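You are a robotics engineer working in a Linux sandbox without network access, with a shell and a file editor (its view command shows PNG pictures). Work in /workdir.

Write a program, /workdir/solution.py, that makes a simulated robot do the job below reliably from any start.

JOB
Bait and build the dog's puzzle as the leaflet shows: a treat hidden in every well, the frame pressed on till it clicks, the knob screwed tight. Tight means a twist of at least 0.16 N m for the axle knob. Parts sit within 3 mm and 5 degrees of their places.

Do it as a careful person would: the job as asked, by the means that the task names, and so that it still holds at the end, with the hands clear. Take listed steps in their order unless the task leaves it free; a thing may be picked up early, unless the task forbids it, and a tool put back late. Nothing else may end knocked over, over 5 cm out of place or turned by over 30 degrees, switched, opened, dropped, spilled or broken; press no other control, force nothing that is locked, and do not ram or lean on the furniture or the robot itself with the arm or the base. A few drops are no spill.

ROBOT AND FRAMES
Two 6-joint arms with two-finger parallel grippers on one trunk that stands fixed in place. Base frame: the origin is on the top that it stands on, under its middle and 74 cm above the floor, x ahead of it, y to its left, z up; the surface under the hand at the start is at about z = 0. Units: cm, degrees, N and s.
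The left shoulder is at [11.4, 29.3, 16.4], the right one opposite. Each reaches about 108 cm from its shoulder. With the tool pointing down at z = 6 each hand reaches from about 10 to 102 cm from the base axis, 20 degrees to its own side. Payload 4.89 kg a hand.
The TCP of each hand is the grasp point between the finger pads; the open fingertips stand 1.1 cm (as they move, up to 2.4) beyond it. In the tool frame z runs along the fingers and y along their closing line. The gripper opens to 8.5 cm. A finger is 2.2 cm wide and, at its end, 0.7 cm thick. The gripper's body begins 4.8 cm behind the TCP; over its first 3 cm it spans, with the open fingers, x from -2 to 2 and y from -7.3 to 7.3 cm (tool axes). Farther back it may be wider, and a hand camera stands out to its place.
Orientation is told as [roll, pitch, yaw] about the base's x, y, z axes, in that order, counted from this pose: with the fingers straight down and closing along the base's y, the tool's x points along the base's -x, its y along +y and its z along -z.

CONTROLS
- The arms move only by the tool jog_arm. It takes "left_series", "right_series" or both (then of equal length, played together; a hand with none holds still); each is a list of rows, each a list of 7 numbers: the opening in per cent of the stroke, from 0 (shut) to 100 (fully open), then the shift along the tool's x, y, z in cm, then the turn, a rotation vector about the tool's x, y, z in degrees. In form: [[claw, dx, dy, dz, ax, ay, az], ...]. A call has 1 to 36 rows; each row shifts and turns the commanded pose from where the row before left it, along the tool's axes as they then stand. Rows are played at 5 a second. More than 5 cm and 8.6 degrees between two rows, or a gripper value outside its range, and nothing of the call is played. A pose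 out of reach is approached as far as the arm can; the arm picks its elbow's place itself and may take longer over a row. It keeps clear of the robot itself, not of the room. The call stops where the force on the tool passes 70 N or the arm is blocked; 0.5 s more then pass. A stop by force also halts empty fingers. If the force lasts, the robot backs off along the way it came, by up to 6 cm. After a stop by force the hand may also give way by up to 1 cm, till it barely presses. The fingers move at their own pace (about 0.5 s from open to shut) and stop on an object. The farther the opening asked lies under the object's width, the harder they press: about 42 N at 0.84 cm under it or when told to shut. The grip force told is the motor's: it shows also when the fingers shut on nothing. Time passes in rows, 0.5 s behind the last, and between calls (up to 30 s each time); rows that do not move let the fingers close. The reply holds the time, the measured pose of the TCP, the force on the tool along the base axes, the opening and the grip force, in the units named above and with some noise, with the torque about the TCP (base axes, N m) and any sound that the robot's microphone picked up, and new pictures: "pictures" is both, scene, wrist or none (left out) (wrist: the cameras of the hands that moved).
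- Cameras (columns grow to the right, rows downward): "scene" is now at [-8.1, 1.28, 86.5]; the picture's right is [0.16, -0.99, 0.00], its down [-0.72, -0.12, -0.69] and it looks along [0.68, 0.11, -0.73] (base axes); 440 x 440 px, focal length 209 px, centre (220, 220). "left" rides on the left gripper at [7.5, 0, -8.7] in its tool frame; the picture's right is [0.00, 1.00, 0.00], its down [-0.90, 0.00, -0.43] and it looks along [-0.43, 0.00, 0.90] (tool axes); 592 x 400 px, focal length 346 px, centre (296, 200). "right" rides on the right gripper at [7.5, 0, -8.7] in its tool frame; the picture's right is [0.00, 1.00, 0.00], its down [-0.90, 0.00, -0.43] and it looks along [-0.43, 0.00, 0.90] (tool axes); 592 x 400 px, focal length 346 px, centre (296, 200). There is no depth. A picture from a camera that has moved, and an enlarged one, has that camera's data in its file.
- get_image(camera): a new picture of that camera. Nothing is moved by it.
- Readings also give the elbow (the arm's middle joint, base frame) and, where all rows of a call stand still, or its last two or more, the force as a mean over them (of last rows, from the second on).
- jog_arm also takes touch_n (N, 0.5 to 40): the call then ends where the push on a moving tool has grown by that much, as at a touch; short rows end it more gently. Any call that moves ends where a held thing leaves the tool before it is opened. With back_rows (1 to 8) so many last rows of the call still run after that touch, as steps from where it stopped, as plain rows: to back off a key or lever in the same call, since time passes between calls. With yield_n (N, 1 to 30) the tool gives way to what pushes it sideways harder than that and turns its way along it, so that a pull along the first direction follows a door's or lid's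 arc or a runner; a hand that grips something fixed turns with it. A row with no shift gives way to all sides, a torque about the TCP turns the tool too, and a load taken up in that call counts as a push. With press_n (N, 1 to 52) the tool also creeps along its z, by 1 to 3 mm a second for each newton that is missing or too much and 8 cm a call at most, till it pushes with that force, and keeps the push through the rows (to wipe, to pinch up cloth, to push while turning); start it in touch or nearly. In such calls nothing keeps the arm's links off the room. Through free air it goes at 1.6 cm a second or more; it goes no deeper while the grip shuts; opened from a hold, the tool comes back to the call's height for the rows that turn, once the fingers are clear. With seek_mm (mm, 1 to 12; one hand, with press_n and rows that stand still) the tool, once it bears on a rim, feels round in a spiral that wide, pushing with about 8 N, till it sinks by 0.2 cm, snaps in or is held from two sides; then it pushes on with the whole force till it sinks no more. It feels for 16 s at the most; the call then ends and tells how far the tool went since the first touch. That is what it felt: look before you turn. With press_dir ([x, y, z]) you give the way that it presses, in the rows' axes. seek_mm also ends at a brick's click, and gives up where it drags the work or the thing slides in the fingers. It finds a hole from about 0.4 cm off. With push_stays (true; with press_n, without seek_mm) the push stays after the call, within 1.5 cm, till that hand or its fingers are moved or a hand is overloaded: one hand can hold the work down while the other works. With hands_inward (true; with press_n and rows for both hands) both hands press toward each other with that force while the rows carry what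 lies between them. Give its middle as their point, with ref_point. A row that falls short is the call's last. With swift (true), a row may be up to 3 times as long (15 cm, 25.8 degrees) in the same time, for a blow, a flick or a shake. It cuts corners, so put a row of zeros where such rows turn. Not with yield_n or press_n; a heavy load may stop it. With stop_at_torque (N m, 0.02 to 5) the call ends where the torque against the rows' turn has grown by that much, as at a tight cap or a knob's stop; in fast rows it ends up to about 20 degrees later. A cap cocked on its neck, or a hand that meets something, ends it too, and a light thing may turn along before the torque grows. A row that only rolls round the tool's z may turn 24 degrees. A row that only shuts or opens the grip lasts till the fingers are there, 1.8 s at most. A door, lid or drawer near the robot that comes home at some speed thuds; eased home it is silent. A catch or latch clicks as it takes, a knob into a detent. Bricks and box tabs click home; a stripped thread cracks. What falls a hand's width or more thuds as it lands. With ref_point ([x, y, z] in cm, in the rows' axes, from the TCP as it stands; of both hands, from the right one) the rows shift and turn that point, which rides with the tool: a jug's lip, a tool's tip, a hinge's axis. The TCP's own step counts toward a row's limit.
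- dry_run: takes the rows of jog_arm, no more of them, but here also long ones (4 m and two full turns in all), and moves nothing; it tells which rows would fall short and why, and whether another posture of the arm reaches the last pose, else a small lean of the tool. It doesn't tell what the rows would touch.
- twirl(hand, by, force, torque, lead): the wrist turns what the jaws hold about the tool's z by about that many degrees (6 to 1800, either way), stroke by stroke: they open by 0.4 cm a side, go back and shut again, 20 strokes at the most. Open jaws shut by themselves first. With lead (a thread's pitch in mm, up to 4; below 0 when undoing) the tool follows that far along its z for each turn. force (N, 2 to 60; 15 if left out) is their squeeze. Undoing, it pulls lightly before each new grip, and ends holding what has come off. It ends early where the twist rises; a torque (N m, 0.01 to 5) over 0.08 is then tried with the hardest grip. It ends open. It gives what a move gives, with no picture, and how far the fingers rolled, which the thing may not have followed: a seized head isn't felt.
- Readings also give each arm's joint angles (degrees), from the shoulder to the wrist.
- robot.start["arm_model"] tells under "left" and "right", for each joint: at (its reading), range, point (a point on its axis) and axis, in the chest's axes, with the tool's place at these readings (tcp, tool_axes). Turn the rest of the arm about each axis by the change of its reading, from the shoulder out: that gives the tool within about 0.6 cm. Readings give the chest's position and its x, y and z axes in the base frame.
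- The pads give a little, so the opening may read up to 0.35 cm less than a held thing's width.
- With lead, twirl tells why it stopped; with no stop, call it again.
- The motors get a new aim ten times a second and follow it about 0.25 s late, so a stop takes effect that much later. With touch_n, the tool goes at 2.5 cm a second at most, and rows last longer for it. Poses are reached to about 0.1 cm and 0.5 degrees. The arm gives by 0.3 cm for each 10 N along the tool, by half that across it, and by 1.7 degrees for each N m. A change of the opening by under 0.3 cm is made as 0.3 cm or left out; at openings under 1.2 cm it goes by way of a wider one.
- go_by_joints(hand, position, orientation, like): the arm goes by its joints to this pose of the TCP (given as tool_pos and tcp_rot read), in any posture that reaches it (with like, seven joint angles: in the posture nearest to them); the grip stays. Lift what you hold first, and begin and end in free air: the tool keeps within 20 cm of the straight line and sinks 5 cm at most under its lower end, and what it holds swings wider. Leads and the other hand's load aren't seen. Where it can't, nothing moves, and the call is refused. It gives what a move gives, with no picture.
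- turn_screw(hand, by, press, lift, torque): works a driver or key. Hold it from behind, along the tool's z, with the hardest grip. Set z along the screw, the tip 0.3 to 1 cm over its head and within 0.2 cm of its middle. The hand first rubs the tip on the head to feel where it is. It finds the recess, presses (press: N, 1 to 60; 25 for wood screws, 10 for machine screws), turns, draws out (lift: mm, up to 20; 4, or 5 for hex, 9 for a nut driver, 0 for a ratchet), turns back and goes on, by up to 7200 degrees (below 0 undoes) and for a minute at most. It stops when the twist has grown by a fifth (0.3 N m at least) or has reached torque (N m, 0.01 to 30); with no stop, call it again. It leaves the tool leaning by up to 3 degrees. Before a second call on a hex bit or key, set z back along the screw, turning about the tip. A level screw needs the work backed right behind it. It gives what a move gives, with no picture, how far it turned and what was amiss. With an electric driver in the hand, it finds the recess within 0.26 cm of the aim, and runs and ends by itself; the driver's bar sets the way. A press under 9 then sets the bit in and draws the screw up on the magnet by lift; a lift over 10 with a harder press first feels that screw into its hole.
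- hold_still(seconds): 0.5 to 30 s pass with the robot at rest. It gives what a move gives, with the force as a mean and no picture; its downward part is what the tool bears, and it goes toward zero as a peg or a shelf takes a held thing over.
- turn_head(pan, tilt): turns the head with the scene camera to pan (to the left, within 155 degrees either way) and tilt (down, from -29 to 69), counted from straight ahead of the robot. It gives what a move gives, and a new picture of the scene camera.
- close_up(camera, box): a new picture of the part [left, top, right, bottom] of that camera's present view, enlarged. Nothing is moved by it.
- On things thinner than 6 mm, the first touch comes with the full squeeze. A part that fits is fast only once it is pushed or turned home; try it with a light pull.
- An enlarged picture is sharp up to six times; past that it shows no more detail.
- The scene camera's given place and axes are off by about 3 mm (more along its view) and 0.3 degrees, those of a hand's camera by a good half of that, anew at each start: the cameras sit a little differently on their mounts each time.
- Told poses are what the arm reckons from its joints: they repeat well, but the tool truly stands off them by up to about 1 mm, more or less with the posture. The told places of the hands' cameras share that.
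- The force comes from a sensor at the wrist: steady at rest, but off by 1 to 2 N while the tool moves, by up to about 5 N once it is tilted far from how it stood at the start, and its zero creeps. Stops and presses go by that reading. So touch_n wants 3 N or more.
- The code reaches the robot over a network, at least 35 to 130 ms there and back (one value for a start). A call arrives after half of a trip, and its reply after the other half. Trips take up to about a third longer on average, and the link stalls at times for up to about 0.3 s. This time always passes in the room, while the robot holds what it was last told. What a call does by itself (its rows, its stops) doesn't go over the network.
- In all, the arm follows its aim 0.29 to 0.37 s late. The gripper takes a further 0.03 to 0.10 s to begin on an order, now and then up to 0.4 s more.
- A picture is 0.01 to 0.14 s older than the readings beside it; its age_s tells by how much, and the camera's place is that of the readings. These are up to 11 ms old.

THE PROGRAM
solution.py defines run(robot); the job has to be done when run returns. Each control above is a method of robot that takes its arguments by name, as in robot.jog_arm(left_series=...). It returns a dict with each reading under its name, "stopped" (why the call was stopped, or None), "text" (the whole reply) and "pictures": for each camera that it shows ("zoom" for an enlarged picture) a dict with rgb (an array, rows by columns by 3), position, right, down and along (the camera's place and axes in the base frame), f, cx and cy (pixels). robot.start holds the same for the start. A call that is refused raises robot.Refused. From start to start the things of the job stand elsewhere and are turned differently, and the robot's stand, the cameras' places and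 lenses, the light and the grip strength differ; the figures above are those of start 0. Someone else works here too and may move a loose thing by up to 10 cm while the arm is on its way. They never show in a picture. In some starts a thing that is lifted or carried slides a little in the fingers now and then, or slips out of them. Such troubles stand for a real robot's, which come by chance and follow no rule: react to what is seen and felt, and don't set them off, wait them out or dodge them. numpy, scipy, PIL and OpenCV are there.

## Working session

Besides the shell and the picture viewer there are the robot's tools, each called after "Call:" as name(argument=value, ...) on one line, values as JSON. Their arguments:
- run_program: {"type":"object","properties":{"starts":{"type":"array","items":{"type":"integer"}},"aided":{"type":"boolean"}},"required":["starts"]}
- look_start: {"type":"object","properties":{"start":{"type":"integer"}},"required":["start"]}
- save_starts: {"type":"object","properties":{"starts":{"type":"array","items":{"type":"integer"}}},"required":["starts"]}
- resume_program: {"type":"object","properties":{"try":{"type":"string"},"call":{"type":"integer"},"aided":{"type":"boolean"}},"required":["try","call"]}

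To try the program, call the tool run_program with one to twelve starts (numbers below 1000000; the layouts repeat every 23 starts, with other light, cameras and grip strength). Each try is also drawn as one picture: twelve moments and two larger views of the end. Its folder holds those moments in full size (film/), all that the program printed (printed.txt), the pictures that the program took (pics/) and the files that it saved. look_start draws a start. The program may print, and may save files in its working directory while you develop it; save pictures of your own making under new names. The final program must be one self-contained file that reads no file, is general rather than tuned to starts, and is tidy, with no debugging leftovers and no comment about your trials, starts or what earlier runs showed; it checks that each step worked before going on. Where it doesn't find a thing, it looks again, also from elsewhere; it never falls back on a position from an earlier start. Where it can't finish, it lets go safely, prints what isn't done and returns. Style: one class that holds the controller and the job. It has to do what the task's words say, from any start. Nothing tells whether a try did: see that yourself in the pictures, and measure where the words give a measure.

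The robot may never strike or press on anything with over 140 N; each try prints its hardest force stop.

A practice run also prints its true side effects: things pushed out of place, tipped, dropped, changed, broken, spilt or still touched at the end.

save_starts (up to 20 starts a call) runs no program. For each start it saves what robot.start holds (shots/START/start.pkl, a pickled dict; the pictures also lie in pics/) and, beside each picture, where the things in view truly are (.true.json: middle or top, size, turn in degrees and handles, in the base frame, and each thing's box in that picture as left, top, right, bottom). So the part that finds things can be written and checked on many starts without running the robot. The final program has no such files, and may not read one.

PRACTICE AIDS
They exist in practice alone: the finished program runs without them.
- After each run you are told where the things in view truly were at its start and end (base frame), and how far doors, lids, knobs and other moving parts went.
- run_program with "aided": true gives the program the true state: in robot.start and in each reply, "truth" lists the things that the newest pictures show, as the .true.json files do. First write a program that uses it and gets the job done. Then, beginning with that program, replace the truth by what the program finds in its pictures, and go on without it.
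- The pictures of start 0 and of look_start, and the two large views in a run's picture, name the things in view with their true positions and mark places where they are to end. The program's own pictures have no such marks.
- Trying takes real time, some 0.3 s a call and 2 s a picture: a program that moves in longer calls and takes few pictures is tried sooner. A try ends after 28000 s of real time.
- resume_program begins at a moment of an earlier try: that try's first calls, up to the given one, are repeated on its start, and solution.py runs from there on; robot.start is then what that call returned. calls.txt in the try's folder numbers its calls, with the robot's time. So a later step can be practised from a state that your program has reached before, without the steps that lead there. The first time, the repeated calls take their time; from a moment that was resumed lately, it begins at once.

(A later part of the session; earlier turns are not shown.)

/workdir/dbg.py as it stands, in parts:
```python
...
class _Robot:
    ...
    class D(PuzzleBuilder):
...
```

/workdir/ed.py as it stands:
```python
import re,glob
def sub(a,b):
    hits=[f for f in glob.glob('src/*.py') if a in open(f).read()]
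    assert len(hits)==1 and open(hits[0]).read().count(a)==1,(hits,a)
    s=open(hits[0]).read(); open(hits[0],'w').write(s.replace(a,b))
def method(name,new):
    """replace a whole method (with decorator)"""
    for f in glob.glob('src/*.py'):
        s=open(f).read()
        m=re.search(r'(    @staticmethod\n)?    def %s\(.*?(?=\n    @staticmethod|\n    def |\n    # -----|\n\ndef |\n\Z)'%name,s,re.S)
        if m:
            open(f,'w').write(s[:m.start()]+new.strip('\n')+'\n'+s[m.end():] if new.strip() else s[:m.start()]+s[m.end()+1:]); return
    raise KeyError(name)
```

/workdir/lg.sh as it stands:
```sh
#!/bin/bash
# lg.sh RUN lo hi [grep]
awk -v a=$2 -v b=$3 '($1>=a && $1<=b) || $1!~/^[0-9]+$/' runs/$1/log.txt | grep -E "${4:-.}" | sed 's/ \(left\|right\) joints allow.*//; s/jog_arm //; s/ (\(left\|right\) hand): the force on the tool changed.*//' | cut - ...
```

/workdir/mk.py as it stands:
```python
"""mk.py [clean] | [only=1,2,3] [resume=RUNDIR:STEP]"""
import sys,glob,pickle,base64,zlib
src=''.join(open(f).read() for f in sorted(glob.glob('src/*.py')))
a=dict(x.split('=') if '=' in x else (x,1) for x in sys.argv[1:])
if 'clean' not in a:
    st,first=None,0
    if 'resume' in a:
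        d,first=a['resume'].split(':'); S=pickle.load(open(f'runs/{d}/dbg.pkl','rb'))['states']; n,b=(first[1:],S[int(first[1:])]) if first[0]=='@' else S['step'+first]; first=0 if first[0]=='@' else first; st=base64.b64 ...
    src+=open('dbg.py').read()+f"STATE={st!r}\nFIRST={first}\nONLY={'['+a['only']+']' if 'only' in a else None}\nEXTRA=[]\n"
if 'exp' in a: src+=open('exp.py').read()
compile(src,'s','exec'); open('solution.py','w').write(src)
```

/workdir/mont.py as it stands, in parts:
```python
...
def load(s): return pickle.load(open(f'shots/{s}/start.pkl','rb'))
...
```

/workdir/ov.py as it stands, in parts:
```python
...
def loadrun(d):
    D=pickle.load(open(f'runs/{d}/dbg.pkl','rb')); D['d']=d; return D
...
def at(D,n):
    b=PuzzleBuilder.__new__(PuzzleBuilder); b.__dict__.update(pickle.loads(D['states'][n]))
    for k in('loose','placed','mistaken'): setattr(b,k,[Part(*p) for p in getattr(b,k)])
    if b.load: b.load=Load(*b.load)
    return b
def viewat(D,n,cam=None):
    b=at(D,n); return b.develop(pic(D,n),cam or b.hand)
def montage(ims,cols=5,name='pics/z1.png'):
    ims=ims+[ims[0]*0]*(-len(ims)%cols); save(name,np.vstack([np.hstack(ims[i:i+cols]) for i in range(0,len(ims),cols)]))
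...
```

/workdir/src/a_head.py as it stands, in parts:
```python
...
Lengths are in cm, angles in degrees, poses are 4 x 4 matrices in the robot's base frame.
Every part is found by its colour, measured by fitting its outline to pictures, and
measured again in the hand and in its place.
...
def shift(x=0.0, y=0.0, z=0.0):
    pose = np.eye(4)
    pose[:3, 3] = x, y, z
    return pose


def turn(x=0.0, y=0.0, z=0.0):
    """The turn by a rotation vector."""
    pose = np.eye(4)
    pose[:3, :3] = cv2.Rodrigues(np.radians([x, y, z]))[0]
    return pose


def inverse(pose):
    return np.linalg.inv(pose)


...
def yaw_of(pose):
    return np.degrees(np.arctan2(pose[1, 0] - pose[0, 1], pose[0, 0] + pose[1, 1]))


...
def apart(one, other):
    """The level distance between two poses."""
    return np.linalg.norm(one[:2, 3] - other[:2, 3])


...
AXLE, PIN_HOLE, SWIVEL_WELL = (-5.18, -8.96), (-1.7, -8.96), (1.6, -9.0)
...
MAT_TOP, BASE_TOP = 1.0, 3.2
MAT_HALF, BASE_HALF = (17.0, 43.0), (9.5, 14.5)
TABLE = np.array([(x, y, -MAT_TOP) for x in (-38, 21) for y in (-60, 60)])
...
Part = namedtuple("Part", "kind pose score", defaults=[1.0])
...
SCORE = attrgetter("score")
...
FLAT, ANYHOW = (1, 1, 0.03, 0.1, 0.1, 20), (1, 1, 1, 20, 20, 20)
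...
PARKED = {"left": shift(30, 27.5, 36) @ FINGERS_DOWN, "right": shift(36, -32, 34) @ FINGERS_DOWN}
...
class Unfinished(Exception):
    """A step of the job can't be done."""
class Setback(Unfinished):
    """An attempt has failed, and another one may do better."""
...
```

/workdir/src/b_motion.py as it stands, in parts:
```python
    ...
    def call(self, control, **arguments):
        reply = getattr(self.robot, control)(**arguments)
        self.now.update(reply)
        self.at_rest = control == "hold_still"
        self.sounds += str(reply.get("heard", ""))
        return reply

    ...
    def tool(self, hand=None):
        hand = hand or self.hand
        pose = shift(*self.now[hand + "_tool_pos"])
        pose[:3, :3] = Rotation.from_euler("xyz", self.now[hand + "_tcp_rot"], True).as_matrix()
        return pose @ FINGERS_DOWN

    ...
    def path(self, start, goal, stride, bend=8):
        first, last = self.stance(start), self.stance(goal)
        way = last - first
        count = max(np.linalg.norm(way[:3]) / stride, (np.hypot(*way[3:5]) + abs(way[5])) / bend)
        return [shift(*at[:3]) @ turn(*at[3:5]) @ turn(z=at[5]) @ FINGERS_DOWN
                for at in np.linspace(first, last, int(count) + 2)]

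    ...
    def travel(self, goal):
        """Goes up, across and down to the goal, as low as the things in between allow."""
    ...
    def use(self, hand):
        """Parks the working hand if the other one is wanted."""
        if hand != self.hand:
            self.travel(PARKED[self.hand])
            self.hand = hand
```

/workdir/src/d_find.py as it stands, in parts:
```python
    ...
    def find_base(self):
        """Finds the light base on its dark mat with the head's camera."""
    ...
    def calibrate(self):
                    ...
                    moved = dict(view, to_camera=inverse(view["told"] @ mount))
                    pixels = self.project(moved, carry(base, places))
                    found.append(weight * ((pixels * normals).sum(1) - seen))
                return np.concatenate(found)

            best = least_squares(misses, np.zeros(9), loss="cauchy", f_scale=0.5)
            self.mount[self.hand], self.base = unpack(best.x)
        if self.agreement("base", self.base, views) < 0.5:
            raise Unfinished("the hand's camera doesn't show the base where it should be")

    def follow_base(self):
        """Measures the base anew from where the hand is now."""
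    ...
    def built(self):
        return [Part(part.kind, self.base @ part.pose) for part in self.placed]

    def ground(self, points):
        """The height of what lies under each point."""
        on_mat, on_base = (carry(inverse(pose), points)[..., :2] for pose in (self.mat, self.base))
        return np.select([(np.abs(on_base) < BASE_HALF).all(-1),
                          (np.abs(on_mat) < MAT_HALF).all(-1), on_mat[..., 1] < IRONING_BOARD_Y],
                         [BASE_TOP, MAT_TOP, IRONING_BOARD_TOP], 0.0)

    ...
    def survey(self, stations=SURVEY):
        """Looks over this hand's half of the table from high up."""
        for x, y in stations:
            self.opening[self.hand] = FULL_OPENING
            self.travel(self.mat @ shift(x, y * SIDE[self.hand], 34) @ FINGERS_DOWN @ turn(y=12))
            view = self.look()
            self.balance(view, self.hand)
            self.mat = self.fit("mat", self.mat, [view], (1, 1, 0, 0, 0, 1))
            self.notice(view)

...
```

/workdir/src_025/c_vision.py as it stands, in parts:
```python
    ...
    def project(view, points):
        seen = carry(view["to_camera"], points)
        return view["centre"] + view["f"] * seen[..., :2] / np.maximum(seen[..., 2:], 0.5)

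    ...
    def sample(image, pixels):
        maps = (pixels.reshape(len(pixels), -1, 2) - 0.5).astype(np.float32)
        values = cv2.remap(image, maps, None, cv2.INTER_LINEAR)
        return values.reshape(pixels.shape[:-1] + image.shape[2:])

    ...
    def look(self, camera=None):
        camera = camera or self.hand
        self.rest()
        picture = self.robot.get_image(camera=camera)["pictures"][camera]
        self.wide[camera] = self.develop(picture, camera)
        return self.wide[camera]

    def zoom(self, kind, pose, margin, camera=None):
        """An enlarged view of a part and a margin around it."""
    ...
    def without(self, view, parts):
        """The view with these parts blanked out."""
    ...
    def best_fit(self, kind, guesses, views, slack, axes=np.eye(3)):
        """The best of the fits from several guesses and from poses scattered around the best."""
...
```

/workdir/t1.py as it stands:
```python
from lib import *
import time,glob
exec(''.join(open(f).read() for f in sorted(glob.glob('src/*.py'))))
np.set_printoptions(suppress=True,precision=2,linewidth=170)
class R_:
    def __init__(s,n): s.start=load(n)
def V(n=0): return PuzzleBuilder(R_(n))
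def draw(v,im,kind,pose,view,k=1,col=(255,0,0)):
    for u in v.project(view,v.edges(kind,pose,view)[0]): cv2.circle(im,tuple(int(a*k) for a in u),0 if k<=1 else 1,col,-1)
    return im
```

```bash
cd /workdir && cat > t39.py <<'E'
from ov import *
import os
ims=[]
for s in sorted(map(int,os.listdir('shots'))):
    b=V(s); v=b.wide['scene']; b.look=lambda *a:v; b.zoom=lambda *a:v; b.call=lambda *a,**k:None
    bf=b.best_fit; out=[]
    def f(*a):
        r=bf(*a); out.append(r); return r
    b.best_fit=f
    try: b.find_base()
    except Exception as e: pass
    r=out[0]; print(s,'%.2f'%r.score,end=' | ')
    if r.score<.62:
        im=cv2.resize(b.robot.start['pictures']['scene']['rgb'],None,fx=2,fy=2); draw(b,im,'base',r.pose,v,2); cv2.putText(im,str(s),(10,130),0,1,(255,255,0)); ims.append(im[100:600,100:780])
montage(ims,2)
E
python3 t39.py
```

```text
0 0.66 | 1 0.65 | 2 0.65 | 3 0.68 | 4 0.66 | 5 0.64 | 6 0.67 | 7 0.69 | 8 0.72 | 9 0.69 | 10 0.66 | 11 0.69 | 12 0.69 | 13 0.64 | 14 0.66 | 15 0.66 | 16 0.68 | 17 0.67 | 18 0.64 | 19 0.69 | 20 0.67 | 21 0.65 | 22 0.64 | 27 0.68 | 54 0.65 | 77 0.67 | 81 0.67 | 84 0.72 | 100 0.68 | 101 0.64 | 102 0.68 | 103 0.68 | 104 0.68 | 105 0.67 | 106 0.68 | 107 0.64 | 108 0.67 | 109 0.70 | 110 0.72 | 111 0.68 | 112 0.71 | 113 0.65 | 114 0.66 | 115 0.68 | 116 0.67 | 117 0.63 | 118 0.64 | 119 0.66 | 120 0.66 | 121 0.67 | 122 0.65 | 123 0.65 | 124 0.65 | 125 0.64 | 126 0.35 | 127 0.70 | 128 0.65 | 129 0.68 | 130 0.68 | 131 0.68 | 132 0.70 | 133 0.65 | 134 0.66 | 135 0.67 | 136 0.66 | 137 0.69 | 138 0.70 | 
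```

View /workdir/pics/z1.png

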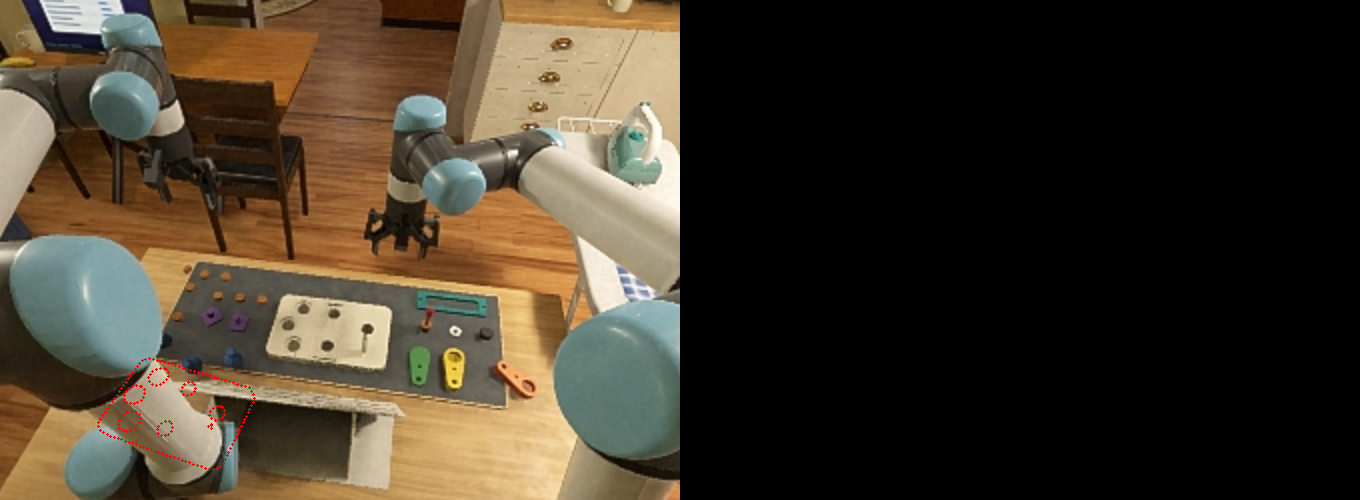

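```bash
cd /workdir && python3 - <<'E'
from ed import *
method('find_base','''
    def light_patches(self, view):
        """The places where the view best shows a light patch of the base's size on dark ground."""
        grid = np.dstack(np.meshgrid(np.arange(20.0, 85), np.arange(-42.0, 43), BASE_TOP))
        colour = self.sample(view["colour"], self.project(view, grid))
        light = colour[..., 2] - np.abs(colour[..., :2]).sum(-1)
        contrast = cv2.blur(light, (19, 29)) - cv2.blur(light, (25, 35))
        for _ in range(4):
            place = grid[np.unravel_index(contrast.argmax(), contrast.shape)]
            contrast[np.linalg.norm(grid - place, axis=-1) < 12] = -np.inf
            yield shift(*place)

    def find_base(self):
        """Finds the light base on its dark mat with the head's camera."""
        for head in (None, (0, 55), (25, 55), (-25, 55)):
            if head:
                self.call("turn_head", pan=head[0], tilt=head[1])
            for place in self.light_patches(self.look("scene")):
                guesses = [place @ turn(z=yaw) for yaw in range(-15, 16, 5)]
                views = [self.zoom("base", place, 6, "scene")]
                _, base, agreement = self.best_fit("base", guesses, views, (3, 3, 0, 0, 0, 9))
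                if agreement > 0.5:
                    self.base, self.mat = base, base @ MAT_PLACE
                    return
        raise Unfinished("the puzzle's base isn't in sight")
''')
sub("MAT_HALF, BASE_HALF = ","MAT_PLACE = shift(3, 0, MAT_TOP - BASE_TOP)\nMAT_HALF, BASE_HALF = ")
sub('''            raise Unfinished("the hand's camera doesn't show the base where it should be")
''','''            raise Unfinished("the hand's camera doesn't show the base where it should be")
        self.mat = self.base @ MAT_PLACE
''')
E
python3 mk.py; cat > t39.py <<'E'
from ov import *
import os
for s in sorted(map(int,os.listdir('shots'))):
    b=V(s); v=b.wide['scene']
    print(s,' '.join('%.2f'%b.best_fit('base',[p@turn(z=y) for y in range(-15,16,5)],[v],(3,3,0,0,0,9)).score for p in b.light_patches(v)),end=' | ')
E
python3 t39.py; echo; python3 - <<'E'
from ov import *
for d in sorted(glob.glob('runs/025_*')):
    d=d[5:]; D=loadrun(d)
    ms=[(f[3][0]['n'],f[2]) for f in D['fits'] if f[1]=='mat']
    print(d[-2:],[ (n,)+tuple(np.round(np.r_[(inverse(at(D,n).base)@m)[:2,3],yaw_of(inverse(at(D,n).base)@m)],2).tolist()) for n,m in ms[:4]])
E
```

```text
0 0.66 0.43 0.38 0.37 | 1 0.65 0.39 0.46 0.38 | 2 0.65 0.44 0.38 0.42 | 3 0.68 0.42 0.47 0.42 | 4 0.66 0.41 0.35 0.40 | 5 0.64 0.39 0.21 0.35 | 6 0.67 0.35 0.37 0.37 | 7 0.69 0.48 0.43 0.41 | 8 0.72 0.46 0.43 0.42 | 9 0.69 0.38 0.40 0.46 | 10 0.66 0.39 0.40 0.45 | 11 0.69 0.48 0.43 0.47 | 12 0.69 0.21 0.44 0.40 | 13 0.64 0.35 0.32 0.26 | 14 0.66 0.37 0.31 0.44 | 15 0.66 0.41 0.50 0.35 | 16 0.68 0.41 0.32 0.37 | 17 0.67 0.41 0.37 0.41 | 18 0.64 0.40 0.32 0.35 | 19 0.69 0.47 0.43 0.45 | 20 0.67 0.39 0.39 0.39 | 21 0.65 0.22 0.44 0.38 | 22 0.64 0.33 0.35 0.38 | 27 0.68 0.47 0.43 0.36 | 54 0.65 0.41 0.38 0.39 | 77 0.67 0.38 0.40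 0.22 | 81 0.67 0.23 0.46 0.35 | 84 0.72 0.41 0.43 0.36 | 100 0.68 0.42 0.39 0.36 | 101 0.64 0.39 0.36 0.34 | 102 0.68 0.36 0.43 0.39 | 103 0.68 0.34 0.39 0.44 | 104 0.68 0.25 0.34 0.42 | 105 0.67 0.45 0.31 0.35 | 106 0.68 0.34 0.39 0.45 | 107 0.64 0.46 0.38 0.41 | 108 0.67 0.37 0.39 0.40 | 109 0.70 0.46 0.41 0.49 | 110 0.72 0.36 0.44 0.42 | 111 0.68 0.40 0.41 0.35 | 112 0.71 0.46 0.47 0.42 | 113 0.65 0.24 0.34 0.35 | 114 0.66 0.36 0.45 0.40 | 115 0.68 0.44 0.43 0.41 | 116 0.67 0.45 0.26 0.36 | 117 0.63 0.41 0.37 0.39 | 118 0.64 0.41 0.40 0.37 | 119 0.66 0.43 0.36 0.37 | 120 0.66 0.37 0.39 0.37 | 121 0.67 0.38 0.42 0.47 | 122 0.65 0.43 0.38 0.47 | 123 0.65 0.39 0.22 0.39 | 124 0.65 0.36 0.44 0.34 | 125 0.64 0.37 0.38 0.39 | 126 0.35 0.67 0.43 0.41 | 127 0.70 0.24 0.44 0.36 | 128 0.65 0.25 0.40 0.40 | 129 0.68 0.34 0.39 0.40 | 130 0.68 0.42 0.46 0.43 | 131 0.68 0.44 0.45 0.40 | 132 0.70 0.43 0.42 0.48 | 133 0.65 0.40 0.43 0.35 | 134 0.66 0.44 0.41 0.42 | 135 0.67 0.25 0.40 0.40 | 136 0.66 0.41 0.39 0.39 | 137 0.69 0.36 0.37 0.43 | 138 0.70 0.29 0.43 0.41 | 
54 [(30, 4.05, 0.04, 0.01), (34, 4.23, 0.01, -0.07), (71, 4.1, 0.04, -0.08), (75, 4.09, 0.03, -0.29)]
62 [(30, 3.0, -0.0, -0.03), (34, 3.0, -0.03, -0.04), (71, 3.03, 0.05, 0.01), (75, 3.0, 0.02, -0.05)]
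64 [(30, 2.55, 0.18, -0.09), (34, 2.61, 0.14, -0.08), (71, 2.59, 0.01, -0.06), (75, 2.78, 0.04, -0.44)]
65 [(30, 3.0, 0.11, -0.12), (34, 3.03, 0.13, -0.01), (60, 2.9, -0.08, -0.01), (64, 2.95, -0.11, -0.03)]
66 [(30, 3.03, -0.04, -0.06), (33, 2.98, -0.04, -0.03), (70, 2.99, -0.07, -0.04), (74, 2.97, -0.05, -0.06)]
68 [(30, 2.97, 0.01, -0.05), (34, 2.94, 0.0, -0.06), (71, 2.97, -0.04, 0.0), (75, 3.0, -0.05, -0.05)]
71 [(30, 2.94, 0.06, -0.04), (34, 2.91, 0.09, 0.06), (71, 3.08, 0.12, -0.09), (75, 3.03, 0.06, -0.08)]
76 [(30, 2.58, -0.4, 0.62), (34, 2.78, 0.1, 0.39), (71, 2.61, -0.05, -0.04), (75, 2.61, -0.11, -0.02)]
77 [(30, 2.97, 0.02, -0.06), (34, 2.97, 0.02, -0.06), (71, 3.0, -0.1, -0.0), (75, 2.96, -0.08, -0.06)]
80 [(30, 2.94, 0.01, -0.09), (34, 2.91, -0.0, -0.05), (71, 3.06, -0.01, -0.02), (75, 2.98, -0.04, -0.1)]
81 [(30, 2.67, 0.01, 0.53), (34, 3.04, 0.06, -0.04), (92, 2.99, -0.02, -0.02), (96, 2.97, -0.06, -0.08)]
84 [(30, 2.62, 0.02, 0.01), (34, 2.69, 0.03, -0.04), (71, 2.98, -0.02, -0.04), (75, 3.01, -0.02, -0.07)]
```

```bash
cd /workdir && grep -H "STEP !!" runs/02[2-5]*/log.txt runs/01[78]*/log.txt | sed 's/.*STEP !! //' | sort | uniq -c | sort -rn; python3 - <<'E'
from ov import *
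import os
for d in sorted(glob.glob('runs/02*'))+sorted(glob.glob('runs/01[78]*')):
    d=d[5:]
    if not os.path.exists(f'runs/{d}/dbg.pkl'): continue
    D=loadrun(d)
    bs=[at(D,n).base for n in D['states'] if isinstance(n,int) and n>30]
    if bs: print(d,'base moved %.2f'%max(apart(b,bs[0]) for b in bs),end='; ')
E
```

```text
     32 Setback('there is no room to take the pin')
     24 Setback('the treat is askew in the fingers')
     21 Setback('the cone is askew in the fingers')
     20 Setback('there is no room to take the yellow cup')
     12 Setback('there is no room to take the lid')
     12 Setback('the fingers have missed the treat')
     10 Setback('there is no room to take the knob')
     10 Setback('the cone has slipped from the fingers')
     10 Setback('the arm was stopped on its way')
      9 Setback('the treat has slipped from the fingers')
      9 Setback('the ring is askew in the fingers')
      9 Setback("the treat isn't where it was")
      9 Setback("the ring isn't where it was")
      9 Setback("the pin won't go into its place")
      8 Setback('there is no room to take the cone')
      8 Setback('the slider has slipped from the fingers')
      8 Setback('something is in the way of the lid')
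      7 Setback('the slider is askew in the fingers')
      7 Setback('the orange cup is askew in the fingers')
      7 Setback('the knob is askew in the fingers')
      7 Setback('something is in the way of the treat')
      7 Setback("a slider isn't in sight")
      6 Setback('the yellow cup has slipped from the fingers')
      6 Setback('the ring has slipped from the fingers')
      5 Setback('the pin is askew in the fingers')
      5 Setback('the pin has slipped from the fingers')
      5 Setback('the knob has slipped from the fingers')
      4 Setback('the frame has slipped from the fingers')
      4 Setback("the ring doesn't sit in its place")
      4 GAVE UP Setback('there is no room to take the pin')
      3 Setback('there is no room to take the treat')
      3 Setback('there is no room to take the slider')
      3 Setback('the lid has slipped from the fingers')
      3 Setback('something is in the way of the ring')
      3 Setback("the knob doesn't take the thread")
      2 Unfinished('no loose yellow cup is in sight')
      2 Unfinished('no loose treat is in sight')
      2 Unfinished('no loose knob is in sight')
      2 Unfinished("the hand's camera doesn't show the base where it should be")
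      2 Setback('there is no room to take the ring')
      2 Setback("the yellow cup doesn't sit in its place")
      2 Setback("the orange cup doesn't sit in its place")
      2 Setback("the easel doesn't follow the hand")
      2 GAVE UP Unfinished('no loose yellow cup is in sight')
      2 GAVE UP Unfinished('no loose knob is in sight')
      2 GAVE UP Unfinished("the hand's camera doesn't show the base where it should be")
      2 GAVE UP Setback("the ring isn't where it was")
      1 Unfinished('no loose ring is in sight')
      1 Unfinished('no loose orange cup is in sight')
      1 TEST DROP yellow cup f=0.75 <47.05 -6.20 11.81 y-0.1 t0.3>
      1 TEST DROP yellow cup f=0.73 <45.74 -6.79 11.86 y16.6 t0.3>
      1 TEST DROP yellow cup f=0.68 <46.81 -17.81 11.88 y-0.1 t0.6>
      1 TEST DROP yellow cup f=0.66 <46.66 -8.24 11.88 y0.1 t0.2>
      1 TEST DROP yellow cup f=0.35 <45.22 -15.06 11.93 y-0.2 t0.3>
      1 TEST DROP treat f=0.86 <51.37 6.30 10.23 y-90.5 t27.2>
      1 TEST DROP treat f=0.61 <56.21 19.33 10.27 y89.8 t43.4>
      1 TEST DROP treat f=0.51 <57.64 23.13 9.71 y-0.2 t0.1>
      1 TEST DROP treat f=0.48 <56.93 27.40 9.69 y0.1 t0.1>
      1 TEST DROP treat f=0.47 <59.58 11.49 9.70 y0.1 t0.1>
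      1 TEST DROP treat f=0.42 <62.02 27.97 12.22 y-0.1 t0.1>
      1 TEST DROP treat f=0.30 <50.99 22.56 10.18 y-0.1 t0.1>
      1 TEST DROP treat f=0.13 <67.68 34.75 12.23 y-104.5 t31.1>
      1 TEST DROP slider f=1.00 <44.92 7.98 7.06 y0.1 t0.2>
      1 TEST DROP slider f=0.83 <45.74 11.98 7.08 y0.1 t0.1>
      1 TEST DROP slider f=0.83 <45.71 2.09 6.93 y0.1 t0.1>
      1 TEST DROP slider f=0.59 <47.62 21.69 10.42 y93.3 t0.2>
      1 TEST DROP slider f=0.49 <41.73 22.36 10.46 y20.8 t0.4>
      1 TEST DROP slider f=0.41 <47.74 27.33 10.56 y0.2 t0.1>
      1 TEST DROP ring f=0.79 <44.84 -6.66 12.04 y-0.0 t0.1>
      1 TEST DROP ring f=0.78 <45.53 -6.43 11.87 y0.6 t0.2>
      1 TEST DROP ring f=0.75 <47.53 -19.46 11.93 y-0.0 t0.9>
      1 TEST DROP ring f=0.73 <47.69 -6.91 11.88 y0.1 t0.0>
      1 TEST DROP ring f=0.65 <49.64 -7.03 11.99 y-0.2 t0.1>
      1 TEST DROP pin f=0.89 <49.09 -2.69 9.76 y-0.1 t0.1>
      1 TEST DROP pin f=0.80 <49.65 -4.00 9.71 y0.1 t0.1>
      1 TEST DROP pin f=0.68 <50.40 -15.66 9.71 y-0.0 t0.1>
      1 TEST DROP pin f=0.61 <51.09 -6.64 9.66 y1.5 t0.1>
      1 TEST DROP pin f=0.60 <51.19 -6.87 9.76 y0.1 t0.2>
      1 TEST DROP lid f=0.19 <44.32 -11.95 11.95 y-0.2 t0.5>
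      1 TEST DROP lid f=0.18 <44.26 -12.14 11.84 y0.1 t0.3>
      1 TEST DROP knob f=0.88 <45.94 -5.53 11.89 y21.7 t0.1>
      1 TEST DROP knob f=0.83 <46.47 -6.57 11.96 y-13.2 t0.0>
      1 TEST DROP knob f=0.83 <46.38 -6.72 11.89 y58.5 t0.8>
      1 TEST DROP knob f=0.45 <46.09 -17.02 12.02 y-14.8 t0.0>
      1 TEST DROP knob f=0.33 <58.72 -33.85 11.89 y31.1 t0.3>
      1 TEST DROP cone f=0.85 <53.43 19.09 6.18 y-0.0 t0.5>
      1 TEST DROP cone f=0.72 <46.51 12.43 6.20 y-0.6 t0.2>
      1 TEST DROP cone f=0.61 <46.48 29.18 6.22 y-0.1 t0.1>
      1 TEST DROP cone f=0.57 <47.54 8.41 6.18 y-0.1 t0.1>
      1 TEST DROP cone f=0.56 <49.00 22.92 9.62 y-0.3 t0.1>
      1 TEST DROP cone f=0.48 <49.02 22.50 9.67 y0.0 t0.1>
      1 TEST DROP cone f=0.31 <37.38 30.18 6.19 y-0.0 t0.1>
      1 TEST DROP cone f=0.20 <40.34 15.05 6.17 y-0.1 t0.3>
      1 Setback('the yellow cup lies badly in the fingers')
      1 Setback('the yellow cup is askew in the fingers')
      1 Setback('the orange cup has slipped from the fingers')
      1 Setback('the lid is askew in the fingers')
      1 Setback('the frame is askew in the fingers')
      1 Setback("the slider isn't where it was")
      1 Setback("the pin isn't where it was")
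      1 Setback("the knob isn't where it was")
      1 GAVE UP Unfinished('no loose ring is in sight')
      1 GAVE UP Setback('there is no room to take the yellow cup')
      1 GAVE UP Setback('there is no room to take the lid')
      1 GAVE UP Setback('there is no room to take the knob')
      1 GAVE UP Setback('there is no room to take the cone')
      1 GAVE UP Setback('something is in the way of the lid')
022_start27 base moved 0.28; 022_start44 base moved 0.19; 022_start49 base moved 0.17; 022_start51 base moved 0.23; 022_start52 base moved 0.20; 022_start55 base moved 0.23; 023_start48 base moved 0.15; 023_start53 base moved 0.23; 023_start61 base moved 0.13; 024_start54 base moved 1.72; 024_start57 base moved 0.25; 024_start58 base moved 0.16; 025_start54 base moved 0.16; 025_start62 base moved 0.14; 025_start64 base moved 0.24; 025_start65 base moved 0.15; 025_start66 base moved 0.19; 025_start68 base moved 0.20; 025_start71 base moved 0.17; 025_start76 base moved 0.16; 025_start77 base moved 0.13; 025_start80 base moved 0.29; 025_start81 base moved 0.12; 025_start84 base moved 0.14; 017_start23 base moved 0.18; 017_start24 base moved 0.21; 017_start36 base moved 0.23; 017_start37 base moved 0.07; 017_start42 base moved 0.14; 017_start43 base moved 0.22; 018_start24 base moved 0.24; 018_start27 base moved 0.06; 018_start33 base moved 0.19; 018_start37 base moved 0.07; 018_start40 base moved 0.09; 018_start44 base moved 0.17; 
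```

```bash
cd /workdir && python3 - <<'E'
from ed import *
method('find_base','''
    def find_base(self):
        """Finds the light base on its dark mat with the head's camera."""
        def fitted(place, view):
            guesses = [place @ turn(z=yaw) for yaw in range(-15, 16, 5)]
            return self.best_fit("base", guesses, [view], (3, 3, 0, 0, 0, 9))

        for head in (None, (0, 55), (25, 55), (-25, 55)):
            if head:
                self.call("turn_head", pan=head[0], tilt=head[1])
            view = self.look("scene")
            rough = max((fitted(place, view) for place in self.light_patches(view)), key=SCORE)
            _, base, agreement = fitted(rough.pose, self.zoom("base", rough.pose, 6, "scene"))
            if agreement > 0.5:
                self.base, self.mat = base, base @ MAT_PLACE
                return
        raise Unfinished("the puzzle's base isn't in sight")
''')
sub('''            raise Unfinished("the hand's camera doesn't show the base where it should be")
''','''            self.travel(PARKED[self.hand])
            self.find_base()
            raise Setback("the hand's camera doesn't show the base where it should be")
''')
sub('''[view], (1, 1, 0, 0, 0, 1))''','''[view], (1, 1, 0, 0, 0, 1), (0.2, 0.15, 0.1))''')
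E
for r in 62 71 76; do echo "--- $r"; n=$(grep -E "cup doesn't sit" runs/025_start$r/log.txt | head -1 | awk '{print $1}'); W=200 ./lg.sh 025_start$r $((n-26)) $n | grep -v agreement; done
```

```text
--- 62
 610  777.7   fit(orange cup <48.62 4.07 11.85 y-0.3 t0.1> (V610)) -> <48.76 4.17 11.79 y-0.3 t0.8> 
 610  777.7   best_fit(orange cup  (V610)) -> (orange cup <48.78 4.17 11.76 y-0.3 t1.0> 0.86) 
 610  777.7  check_load() -> None in hand <1.09 0.09 -2.66 y-0.3 t0.9> w4.08 g34.0
 611  777.7  fit(base <50.14 13.07 3.23 y0.3 t0.1> (V611)) -> <50.05 13.05 3.23 y0.1 t0.1> 
 616  786.8  settle(<47.32 3.96 13.60 y0.4 t0.9>) -> None (-0.05 0.02 0.01)(0.22 0.16 0.05)
 617  786.8  * {'touch_n': 6, 'yield_n': 2} pos[47.32, 3.97, 6.43] rot[0.2, 1.0, 0.4] F[0.8, 0.4, 0.4] T[0.04, -0.02, -0.02] w4.08 g33.7 
 618  794.9  * {'touch_n': 6, 'yield_n': 2} pos[47.33, 3.97, 5.86] rot[0.2, 0.9, 0.4] F[0.4, -0.2, 1.8] T[0.07, -0.06, 0.0] w4.08 g33.8 
 618  796.3 insert(<-1.70 -8.96 0.00 y0.0 t0.0> 7.20 0.00) -> None 
 625  803.7   fit(base <50.05 13.05 3.23 y0.1 t0.1> (V625)) -> <50.04 13.00 3.22 y0.1 t0.1> 
 626  803.7   best_fit(orange cup  (V626)) -> (orange cup <48.36 4.41 3.17 y5.3 t0.1> 0.83) 
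 626  803.7   has_colour() -> True 
 626  803.7  inspect(orange cup <-1.70 -8.96 0.00 y0.0 t0.0> 0) -> (orange cup <48.36 4.41 3.17 y5.3 t0.1> 0.83) 
 631  808.0   fit(base <50.04 13.00 3.22 y0.1 t0.1> (V631)) -> <50.06 13.01 3.23 y0.1 t0.1> 
 632  808.0   best_fit(orange cup  (V632)) -> (orange cup <48.38 4.41 3.13 y5.3 t0.1> 0.82) 
 632  808.0   has_colour() -> True 
 632  808.0  inspect(orange cup <-1.70 -8.96 0.00 y0.0 t0.0> 7) -> (orange cup <48.38 4.41 3.13 y5.3 t0.1> 0.82) 
 632  808.0 sits(orange cup <-1.70 -8.96 0.00 y0.0 t0.0>) -> False 
 632  808.0 STEP !! Setback("the orange cup doesn't sit in its place")
 632  808.0 === STEP 12 the orange cup
--- 71
 660  778.4 pick(yellow cup) -> None in hand <1.01 0.02 -2.56 y0.0 t0.2> w4.05 g33.4
 665  782.9   fit(yellow cup <48.34 -10.83 11.86 y0.4 t0.2> (V665)) -> <48.39 -10.87 11.76 y0.5 t0.2> 
 665  782.9   best_fit(yellow cup  (V665)) -> (yellow cup <48.50 -10.87 11.65 y0.4 t1.0> 0.85) 
 665  782.9  check_load() -> None in hand <1.05 -0.02 -2.67 y0.1 t0.2> w4.05 g33.7
 666  782.9  fit(base <50.02 -1.94 3.23 y0.3 t0.0> (V666)) -> <50.03 -2.02 3.23 y0.1 t0.0> 
 671  791.6  settle(<47.29 -10.98 13.59 y0.0 t0.2>) -> None (-0.02 0.02 0.01)(-0.20 0.16 0.12)
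 672  791.6  * {'touch_n': 6, 'yield_n': 2} pos[47.33, -10.97, 7.83] rot[-0.1, 0.1, -0.1] F[0.0, 0.2, 2.8] T[-0.02, 0.05, 0.0] w4.05 g32.9 
 672  798.2 insert(<-1.70 -8.96 2.00 y0.0 t0.0> 7.20 2.00) -> None 
 679  805.4   fit(base <50.03 -2.02 3.23 y0.1 t0.0> (V679)) -> <49.99 -2.08 3.24 y0.1 t0.0> 
 680  805.4   best_fit(yellow cup  (V680)) -> (yellow cup <48.42 -11.34 5.05 y-5.2 t0.1> 0.74) 
 680  805.4   has_colour() -> True 
 680  805.4  inspect(yellow cup <-1.70 -8.96 2.00 y0.0 t0.0> 0) -> (yellow cup <48.42 -11.34 5.05 y-5.2 t0.1> 0.74) 
 685  809.3   fit(base <49.99 -2.08 3.24 y0.1 t0.0> (V685)) -> <50.02 -2.02 3.23 y0.1 t0.1> 
 686  809.3   best_fit(yellow cup  (V686)) -> (yellow cup <48.41 -11.32 5.13 y-5.2 t0.1> 0.78) 
 686  809.3   has_colour() -> True 
 686  809.3  inspect(yellow cup <-1.70 -8.96 2.00 y0.0 t0.0> 7) -> (yellow cup <48.41 -11.32 5.13 y-5.2 t0.1> 0.78) 
 686  809.3 sits(yellow cup <-1.70 -8.96 2.00 y0.0 t0.0>) -> False 
 686  809.3 STEP !! Setback("the yellow cup doesn't sit in its place")
 686  809.3 === STEP 14 the yellow cup
--- 76
 577  721.9   fit(orange cup <48.23 -0.86 11.82 y0.3 t0.1> (V577)) -> <48.27 -0.90 11.73 y0.6 t0.1> 
 577  721.9   best_fit(orange cup  (V577)) -> (orange cup <48.37 -0.89 11.62 y0.5 t0.9> 0.79) 
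 577  721.9  check_load() -> None in hand <1.00 -0.05 -2.72 y0.3 t0.4> w4.08 g33.3
 578  721.9  fit(base <50.00 8.04 3.21 y0.2 t0.1> (V578)) -> <49.98 7.92 3.21 y0.1 t0.1> 
 583  730.7  settle(<47.30 -1.03 13.62 y-0.2 t0.5>) -> None (-0.05 -0.00 0.02)(-0.20 0.33 0.03)
 584  730.7  * {'touch_n': 6, 'yield_n': 2} pos[47.3, -1.0, 6.41] rot[0.2, 0.3, -0.2] F[0.8, 0.4, 0.2] T[-0.05, 0.04, 0.02] w4.08 g34.6 
 585  738.7  * {'touch_n': 6, 'yield_n': 2} pos[47.3, -0.99, 5.86] rot[0.2, 0.2, -0.2] F[-0.1, 0.0, 1.9] T[0.08, -0.04, 0.02] w4.08 g33.1 
 585  740.1 insert(<-1.70 -8.96 0.00 y0.0 t0.0> 7.20 0.00) -> None 
 592  747.4   fit(base <49.98 7.92 3.21 y0.1 t0.1> (V592)) -> <49.98 7.86 3.22 y0.2 t0.1> 
 593  747.4   best_fit(orange cup  (V593)) -> (orange cup <48.40 -1.44 3.03 y-6.5 t0.1> 0.76) 
 593  747.4   has_colour() -> True 
 593  747.4  inspect(orange cup <-1.70 -8.96 0.00 y0.0 t0.0> 0) -> (orange cup <48.40 -1.44 3.03 y-6.5 t0.1> 0.76) 
 598  751.6   fit(base <49.98 7.86 3.22 y0.2 t0.1> (V598)) -> <50.01 7.87 3.24 y0.2 t0.1> 
 599  751.6   best_fit(orange cup  (V599)) -> (orange cup <48.40 -1.44 3.04 y-6.6 t0.1> 0.76) 
 599  751.6   has_colour() -> True 
 599  751.6  inspect(orange cup <-1.70 -8.96 0.00 y0.0 t0.0> 7) -> (orange cup <48.40 -1.44 3.04 y-6.6 t0.1> 0.76) 
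 599  751.6 sits(orange cup <-1.70 -8.96 0.00 y0.0 t0.0>) -> False 
 599  751.6 STEP !! Setback("the orange cup doesn't sit in its place")
 599  751.6 === STEP 12 the orange cup
```

```bash
cd /workdir && for d in runs/022_* runs/025_*; do echo -n "${d#runs/}: "; grep -E "inspect\((orange|yellow|lid)" $d/log.txt | sed -E 's/.*-> \(([a-z]).* y(-?[0-9.]+) t.*/\1\2/' | tr '\n' ' '; echo; done; python3 - <<'E'
import pickle
for d,lo in (('025_start62',617),('025_start71',671),('025_start76',584)):
    D=pickle.load(open(f'/workdir/runs/{d}/dbg.pkl','rb'))
    for n in range(lo,lo+8):
        name,k,r=D['replies'][n]
        if 'right_tool_pos' in r: print(n,name,r['time_s'],r['right_tool_pos'],r['right_tcp_rot'],r['right_contact_force'],r['right_wrist_torque'],r['right_width'],r['right_finger_force'],r['stopped'],r.get('heard'))
E
```

```text
022_start27: o-0.4 y0.2 l0.5 
022_start44: o-0.5 y-0.0 l-0.1 
022_start49: o0.2 y0.2 l0.5 
022_start51: o0.2 y0.5 l0.3 
022_start52: o0.1 y0.0 l0.4 
022_start55: o0.1 y0.3 l0.1 
025_start54: o0.5 y0.1 y0.6 y0.2 l0.4 
025_start62: o5.3 o5.3 o5.3 o5.3 o-6.8 o-7.1 o-0.1 y-0.2 l-0.2 
025_start64: o0.1 y-0.4 l0.4 
025_start65: o0.0 y0.5 l0.7 
025_start66: o0.2 y-0.1 l-0.2 
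025_start68: o0.3 y-0.2 l-0.3 
025_start71: o0.2 y-5.2 y-5.2 y-5.2 y-5.3 y0.0 l-0.4 
025_start76: o-6.5 o-6.6 o-6.5 o-6.7 o11.9 o0.1 o1.4 y-0.3 l-0.4 
025_start77: o-0.0 y0.4 l0.2 
025_start80: o-0.2 y-0.6 l0.1 
025_start81: o0.3 y0.2 l0.1 
025_start84: o0.1 y-0.1 l-0.0 
617 jog_arm 794.9 [47.32, 3.97, 6.43] [0.2, 1.0, 0.4] [0.8, 0.4, 0.4] [0.04, -0.02, -0.02] 4.08 33.7 None None
618 jog_arm 796.3 [47.33, 3.97, 5.86] [0.2, 0.9, 0.4] [0.4, -0.2, 1.8] [0.07, -0.06, 0.0] 4.08 33.8 None None
619 jog_arm 797.7 [47.27, 3.95, 5.83] [0.2, 0.9, 0.4] [-0.1, -0.2, 0.0] [0.02, -0.03, 0.0] 5.33 0.0 None None
620 jog_arm 799.3 [47.3, 4.0, 10.27] [0.2, 0.9, 0.4] [0.1, -0.3, -0.1] [0.06, 0.03, -0.02] 5.33 0.1 None None
622 jog_arm 800.9 [47.28, 3.94, 18.49] [0.2, 0.9, 0.4] [0.2, -0.3, -0.2] [0.07, 0.03, -0.01] 8.52 0.0 None None
623 jog_arm 802.6 [47.15, 3.3, 18.33] [0.2, 0.0, 30.0] [0.4, 0.0, 0.4] [0.02, 0.07, 0.0] 8.52 0.1 None None
624 hold_still 803.7 [47.14, 3.31, 18.35] [0.2, 0.0, 29.9] [0.3, -0.1, 0.4] [0.03, 0.05, -0.01] 8.52 0.1 None None
671 jog_arm 791.6 [47.31, -10.96, 13.58] [0.4, 0.1, -0.1] [0.3, 0.2, 0.4] [-0.02, 0.04, 0.0] 4.05 33.6 None None
672 jog_arm 798.2 [47.33, -10.97, 7.83] [-0.1, 0.1, -0.1] [0.0, 0.2, 2.8] [-0.02, 0.05, 0.0] 4.05 32.9 None None
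673 jog_arm 799.6 [47.33, -10.97, 7.74] [-0.1, 0.1, -0.1] [0.8, 0.4, 0.2] [-0.05, 0.11, -0.01] 5.32 0.0 None None
674 jog_arm 801.2 [47.32, -10.96, 12.29] [-0.1, 0.0, -0.1] [0.0, 0.5, -0.8] [-0.07, -0.02, -0.01] 5.32 0.1 None None
676 jog_arm 802.7 [47.3, -10.95, 20.39] [0.0, 0.0, -0.1] [-0.1, 0.5, -0.5] [-0.07, -0.01, -0.02] 8.53 0.2 None None
677 jog_arm 804.3 [47.05, -11.74, 20.4] [0.0, 0.1, 30.0] [0.5, 0.2, -0.1] [-0.02, 0.07, -0.02] 8.53 0.0 None None
678 hold_still 805.4 [47.04, -11.73, 20.41] [0.0, 0.1, 30.0] [0.5, 0.3, -0.2] [-0.04, 0.08, -0.01] 8.53 0.1 None None
584 jog_arm 738.7 [47.3, -1.0, 6.41] [0.2, 0.3, -0.2] [0.8, 0.4, 0.2] [-0.05, 0.04, 0.02] 4.08 34.6 None None
585 jog_arm 740.1 [47.3, -0.99, 5.86] [0.2, 0.2, -0.2] [-0.1, 0.0, 1.9] [0.08, -0.04, 0.02] 4.08 33.1 None None
586 jog_arm 741.5 [47.27, -0.99, 5.81] [0.2, 0.2, -0.2] [0.2, 0.1, 0.3] [0.0, 0.05, 0.02] 5.31 0.1 None None
587 jog_arm 743.1 [47.25, -1.0, 10.3] [0.2, 0.2, -0.2] [-0.5, 0.1, 0.1] [0.0, -0.06, -0.01] 5.31 0.1 None None
589 jog_arm 744.6 [47.32, -1.03, 18.39] [0.3, 0.2, -0.2] [-0.1, 0.5, -0.2] [-0.07, 0.0, -0.02] 8.52 0.2 None None
590 jog_arm 746.3 [46.95, -1.81, 18.41] [-0.1, 0.1, 30.2] [-0.1, 0.5, 0.3] [-0.05, 0.0, 0.01] 8.52 0.2 None None
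591 hold_still 747.4 [46.96, -1.81, 18.41] [0.0, 0.1, 30.2] [0.1, 0.2, -0.1] [0.0, 0.04, 0.0] 8.52 0.1 None None
```

```bash
cd /workdir && python3 - <<'E'
from ov import *
for d in sorted(glob.glob('runs/025_*')):
    d=d[5:]; D=loadrun(d); n0=D['states']['step19'][0]; n1=D['states']['step20'][0]; out=[]
    for who,kind,pose,views in D['fits']:
        n=views[0]['n']
        if who=='follow_base' and n0<n<n1:
            b=at(D,n); v=viewat(D,n); hid=[p for p in b.built() if p.kind in('knob','pin')]
            if b.load: hid.append(Part(b.load.kind,b.tool()@b.load.in_hand))
            r=b.best_fit('lid',[pose@shift(*PIN_HOLE,4)],[b.without(v,hid)],FLAT); m=inverse(pose@shift(*PIN_HOLE,4))@r.pose
            out.append('%d: %.2f y%.1f s%.2f'%(n,m[1,3],yaw_of(m),r.score))
    g=[(D['replies'][n][2].get('right_width'),D['replies'][n][2].get('right_finger_force')) for n in range(n0,n0+14) if 4<(D['replies'][n][2].get('right_width') or 0)<5]
    print(d[-2:],g,' | '.join(out[:1]+out[5:7]))
E
for r in 62 71 76 54 64 80; do echo -n "$r: "; python3 - <<E
from ov import *
D=loadrun('025_start$r')
o=[]
for who,kind,pose,views in D['fits']:
    if who=='inspect' and kind in('slider','cone'):
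        b=at(D,views[0]['n']); s=[p for p in b.built() if p.kind==kind]; o.append('%s %.2f'%(kind[0],min(apart(p.pose,pose) for p in s)))
print(*o)
E
done
```

```text
54 [(4.8, 16.3)] 1002: -0.01 y-0.6 s0.91
62 [(4.8, 18.1)] 1028: -0.02 y-0.3 s0.87
64 [(4.81, 19.4)] 913: 0.02 y-0.0 s0.91
65 [(4.8, 16.6)] 943: 0.04 y-1.5 s0.53 | 1033: 0.04 y0.2 s0.94 | 1046: 0.08 y-0.3 s0.59
66 [(4.81, 16.9)] 862: 0.02 y-1.2 s0.78 | 953: -0.02 y-1.0 s0.91 | 964: -0.02 y-1.0 s0.92
68 [(4.8, 17.4)] 954: -0.01 y-0.5 s0.91
71 [(4.81, 18.5)] 959: -0.10 y0.4 s0.56 | 1047: 0.01 y0.4 s0.92 | 1060: -0.02 y-0.6 s0.66
76 [(4.8, 19.6)] 1000: -0.01 y-2.5 s0.60 | 1092: -0.05 y-1.1 s0.90 | 1105: 0.09 y0.2 s0.61
77 [(4.81, 18.9)] 922: 0.01 y0.2 s0.85
80 [(4.8, 18.1)] 888: -0.05 y-1.4 s0.90
81 [(4.8, 16.2)] 955: -0.11 y0.1 s0.69 | 1043: 0.06 y-0.6 s0.80 | 1054: 0.04 y-0.8 s0.82
84 [(4.79, 17.2)] 1008: 0.02 y-1.5 s0.60 | 1095: -0.12 y-0.3 s0.56 | 1106: -0.03 y1.7 s0.56
62: s 0.02 s 0.09 c 0.03 c 0.03 c 1.57 c 0.14 c 0.04 s 0.04 s 0.19
71: s 0.07 s 0.05 c 0.01 c 0.03 c 0.04 s 0.05 s 0.15
76: s 0.05 s 0.03 c 0.05 c 0.05 c 0.04 s 0.04 s 0.04
54: s 0.03 s 0.04 c 0.06 c 0.03 c 0.07 s 0.03 s 0.03
64: s 0.02 s 0.03 c 0.03 c 0.01 c 0.11 s 0.03 s 0.11
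80: s 0.01 s 0.03 c 0.07 c 0.03 c 0.06 s 0.85 s 0.15
```

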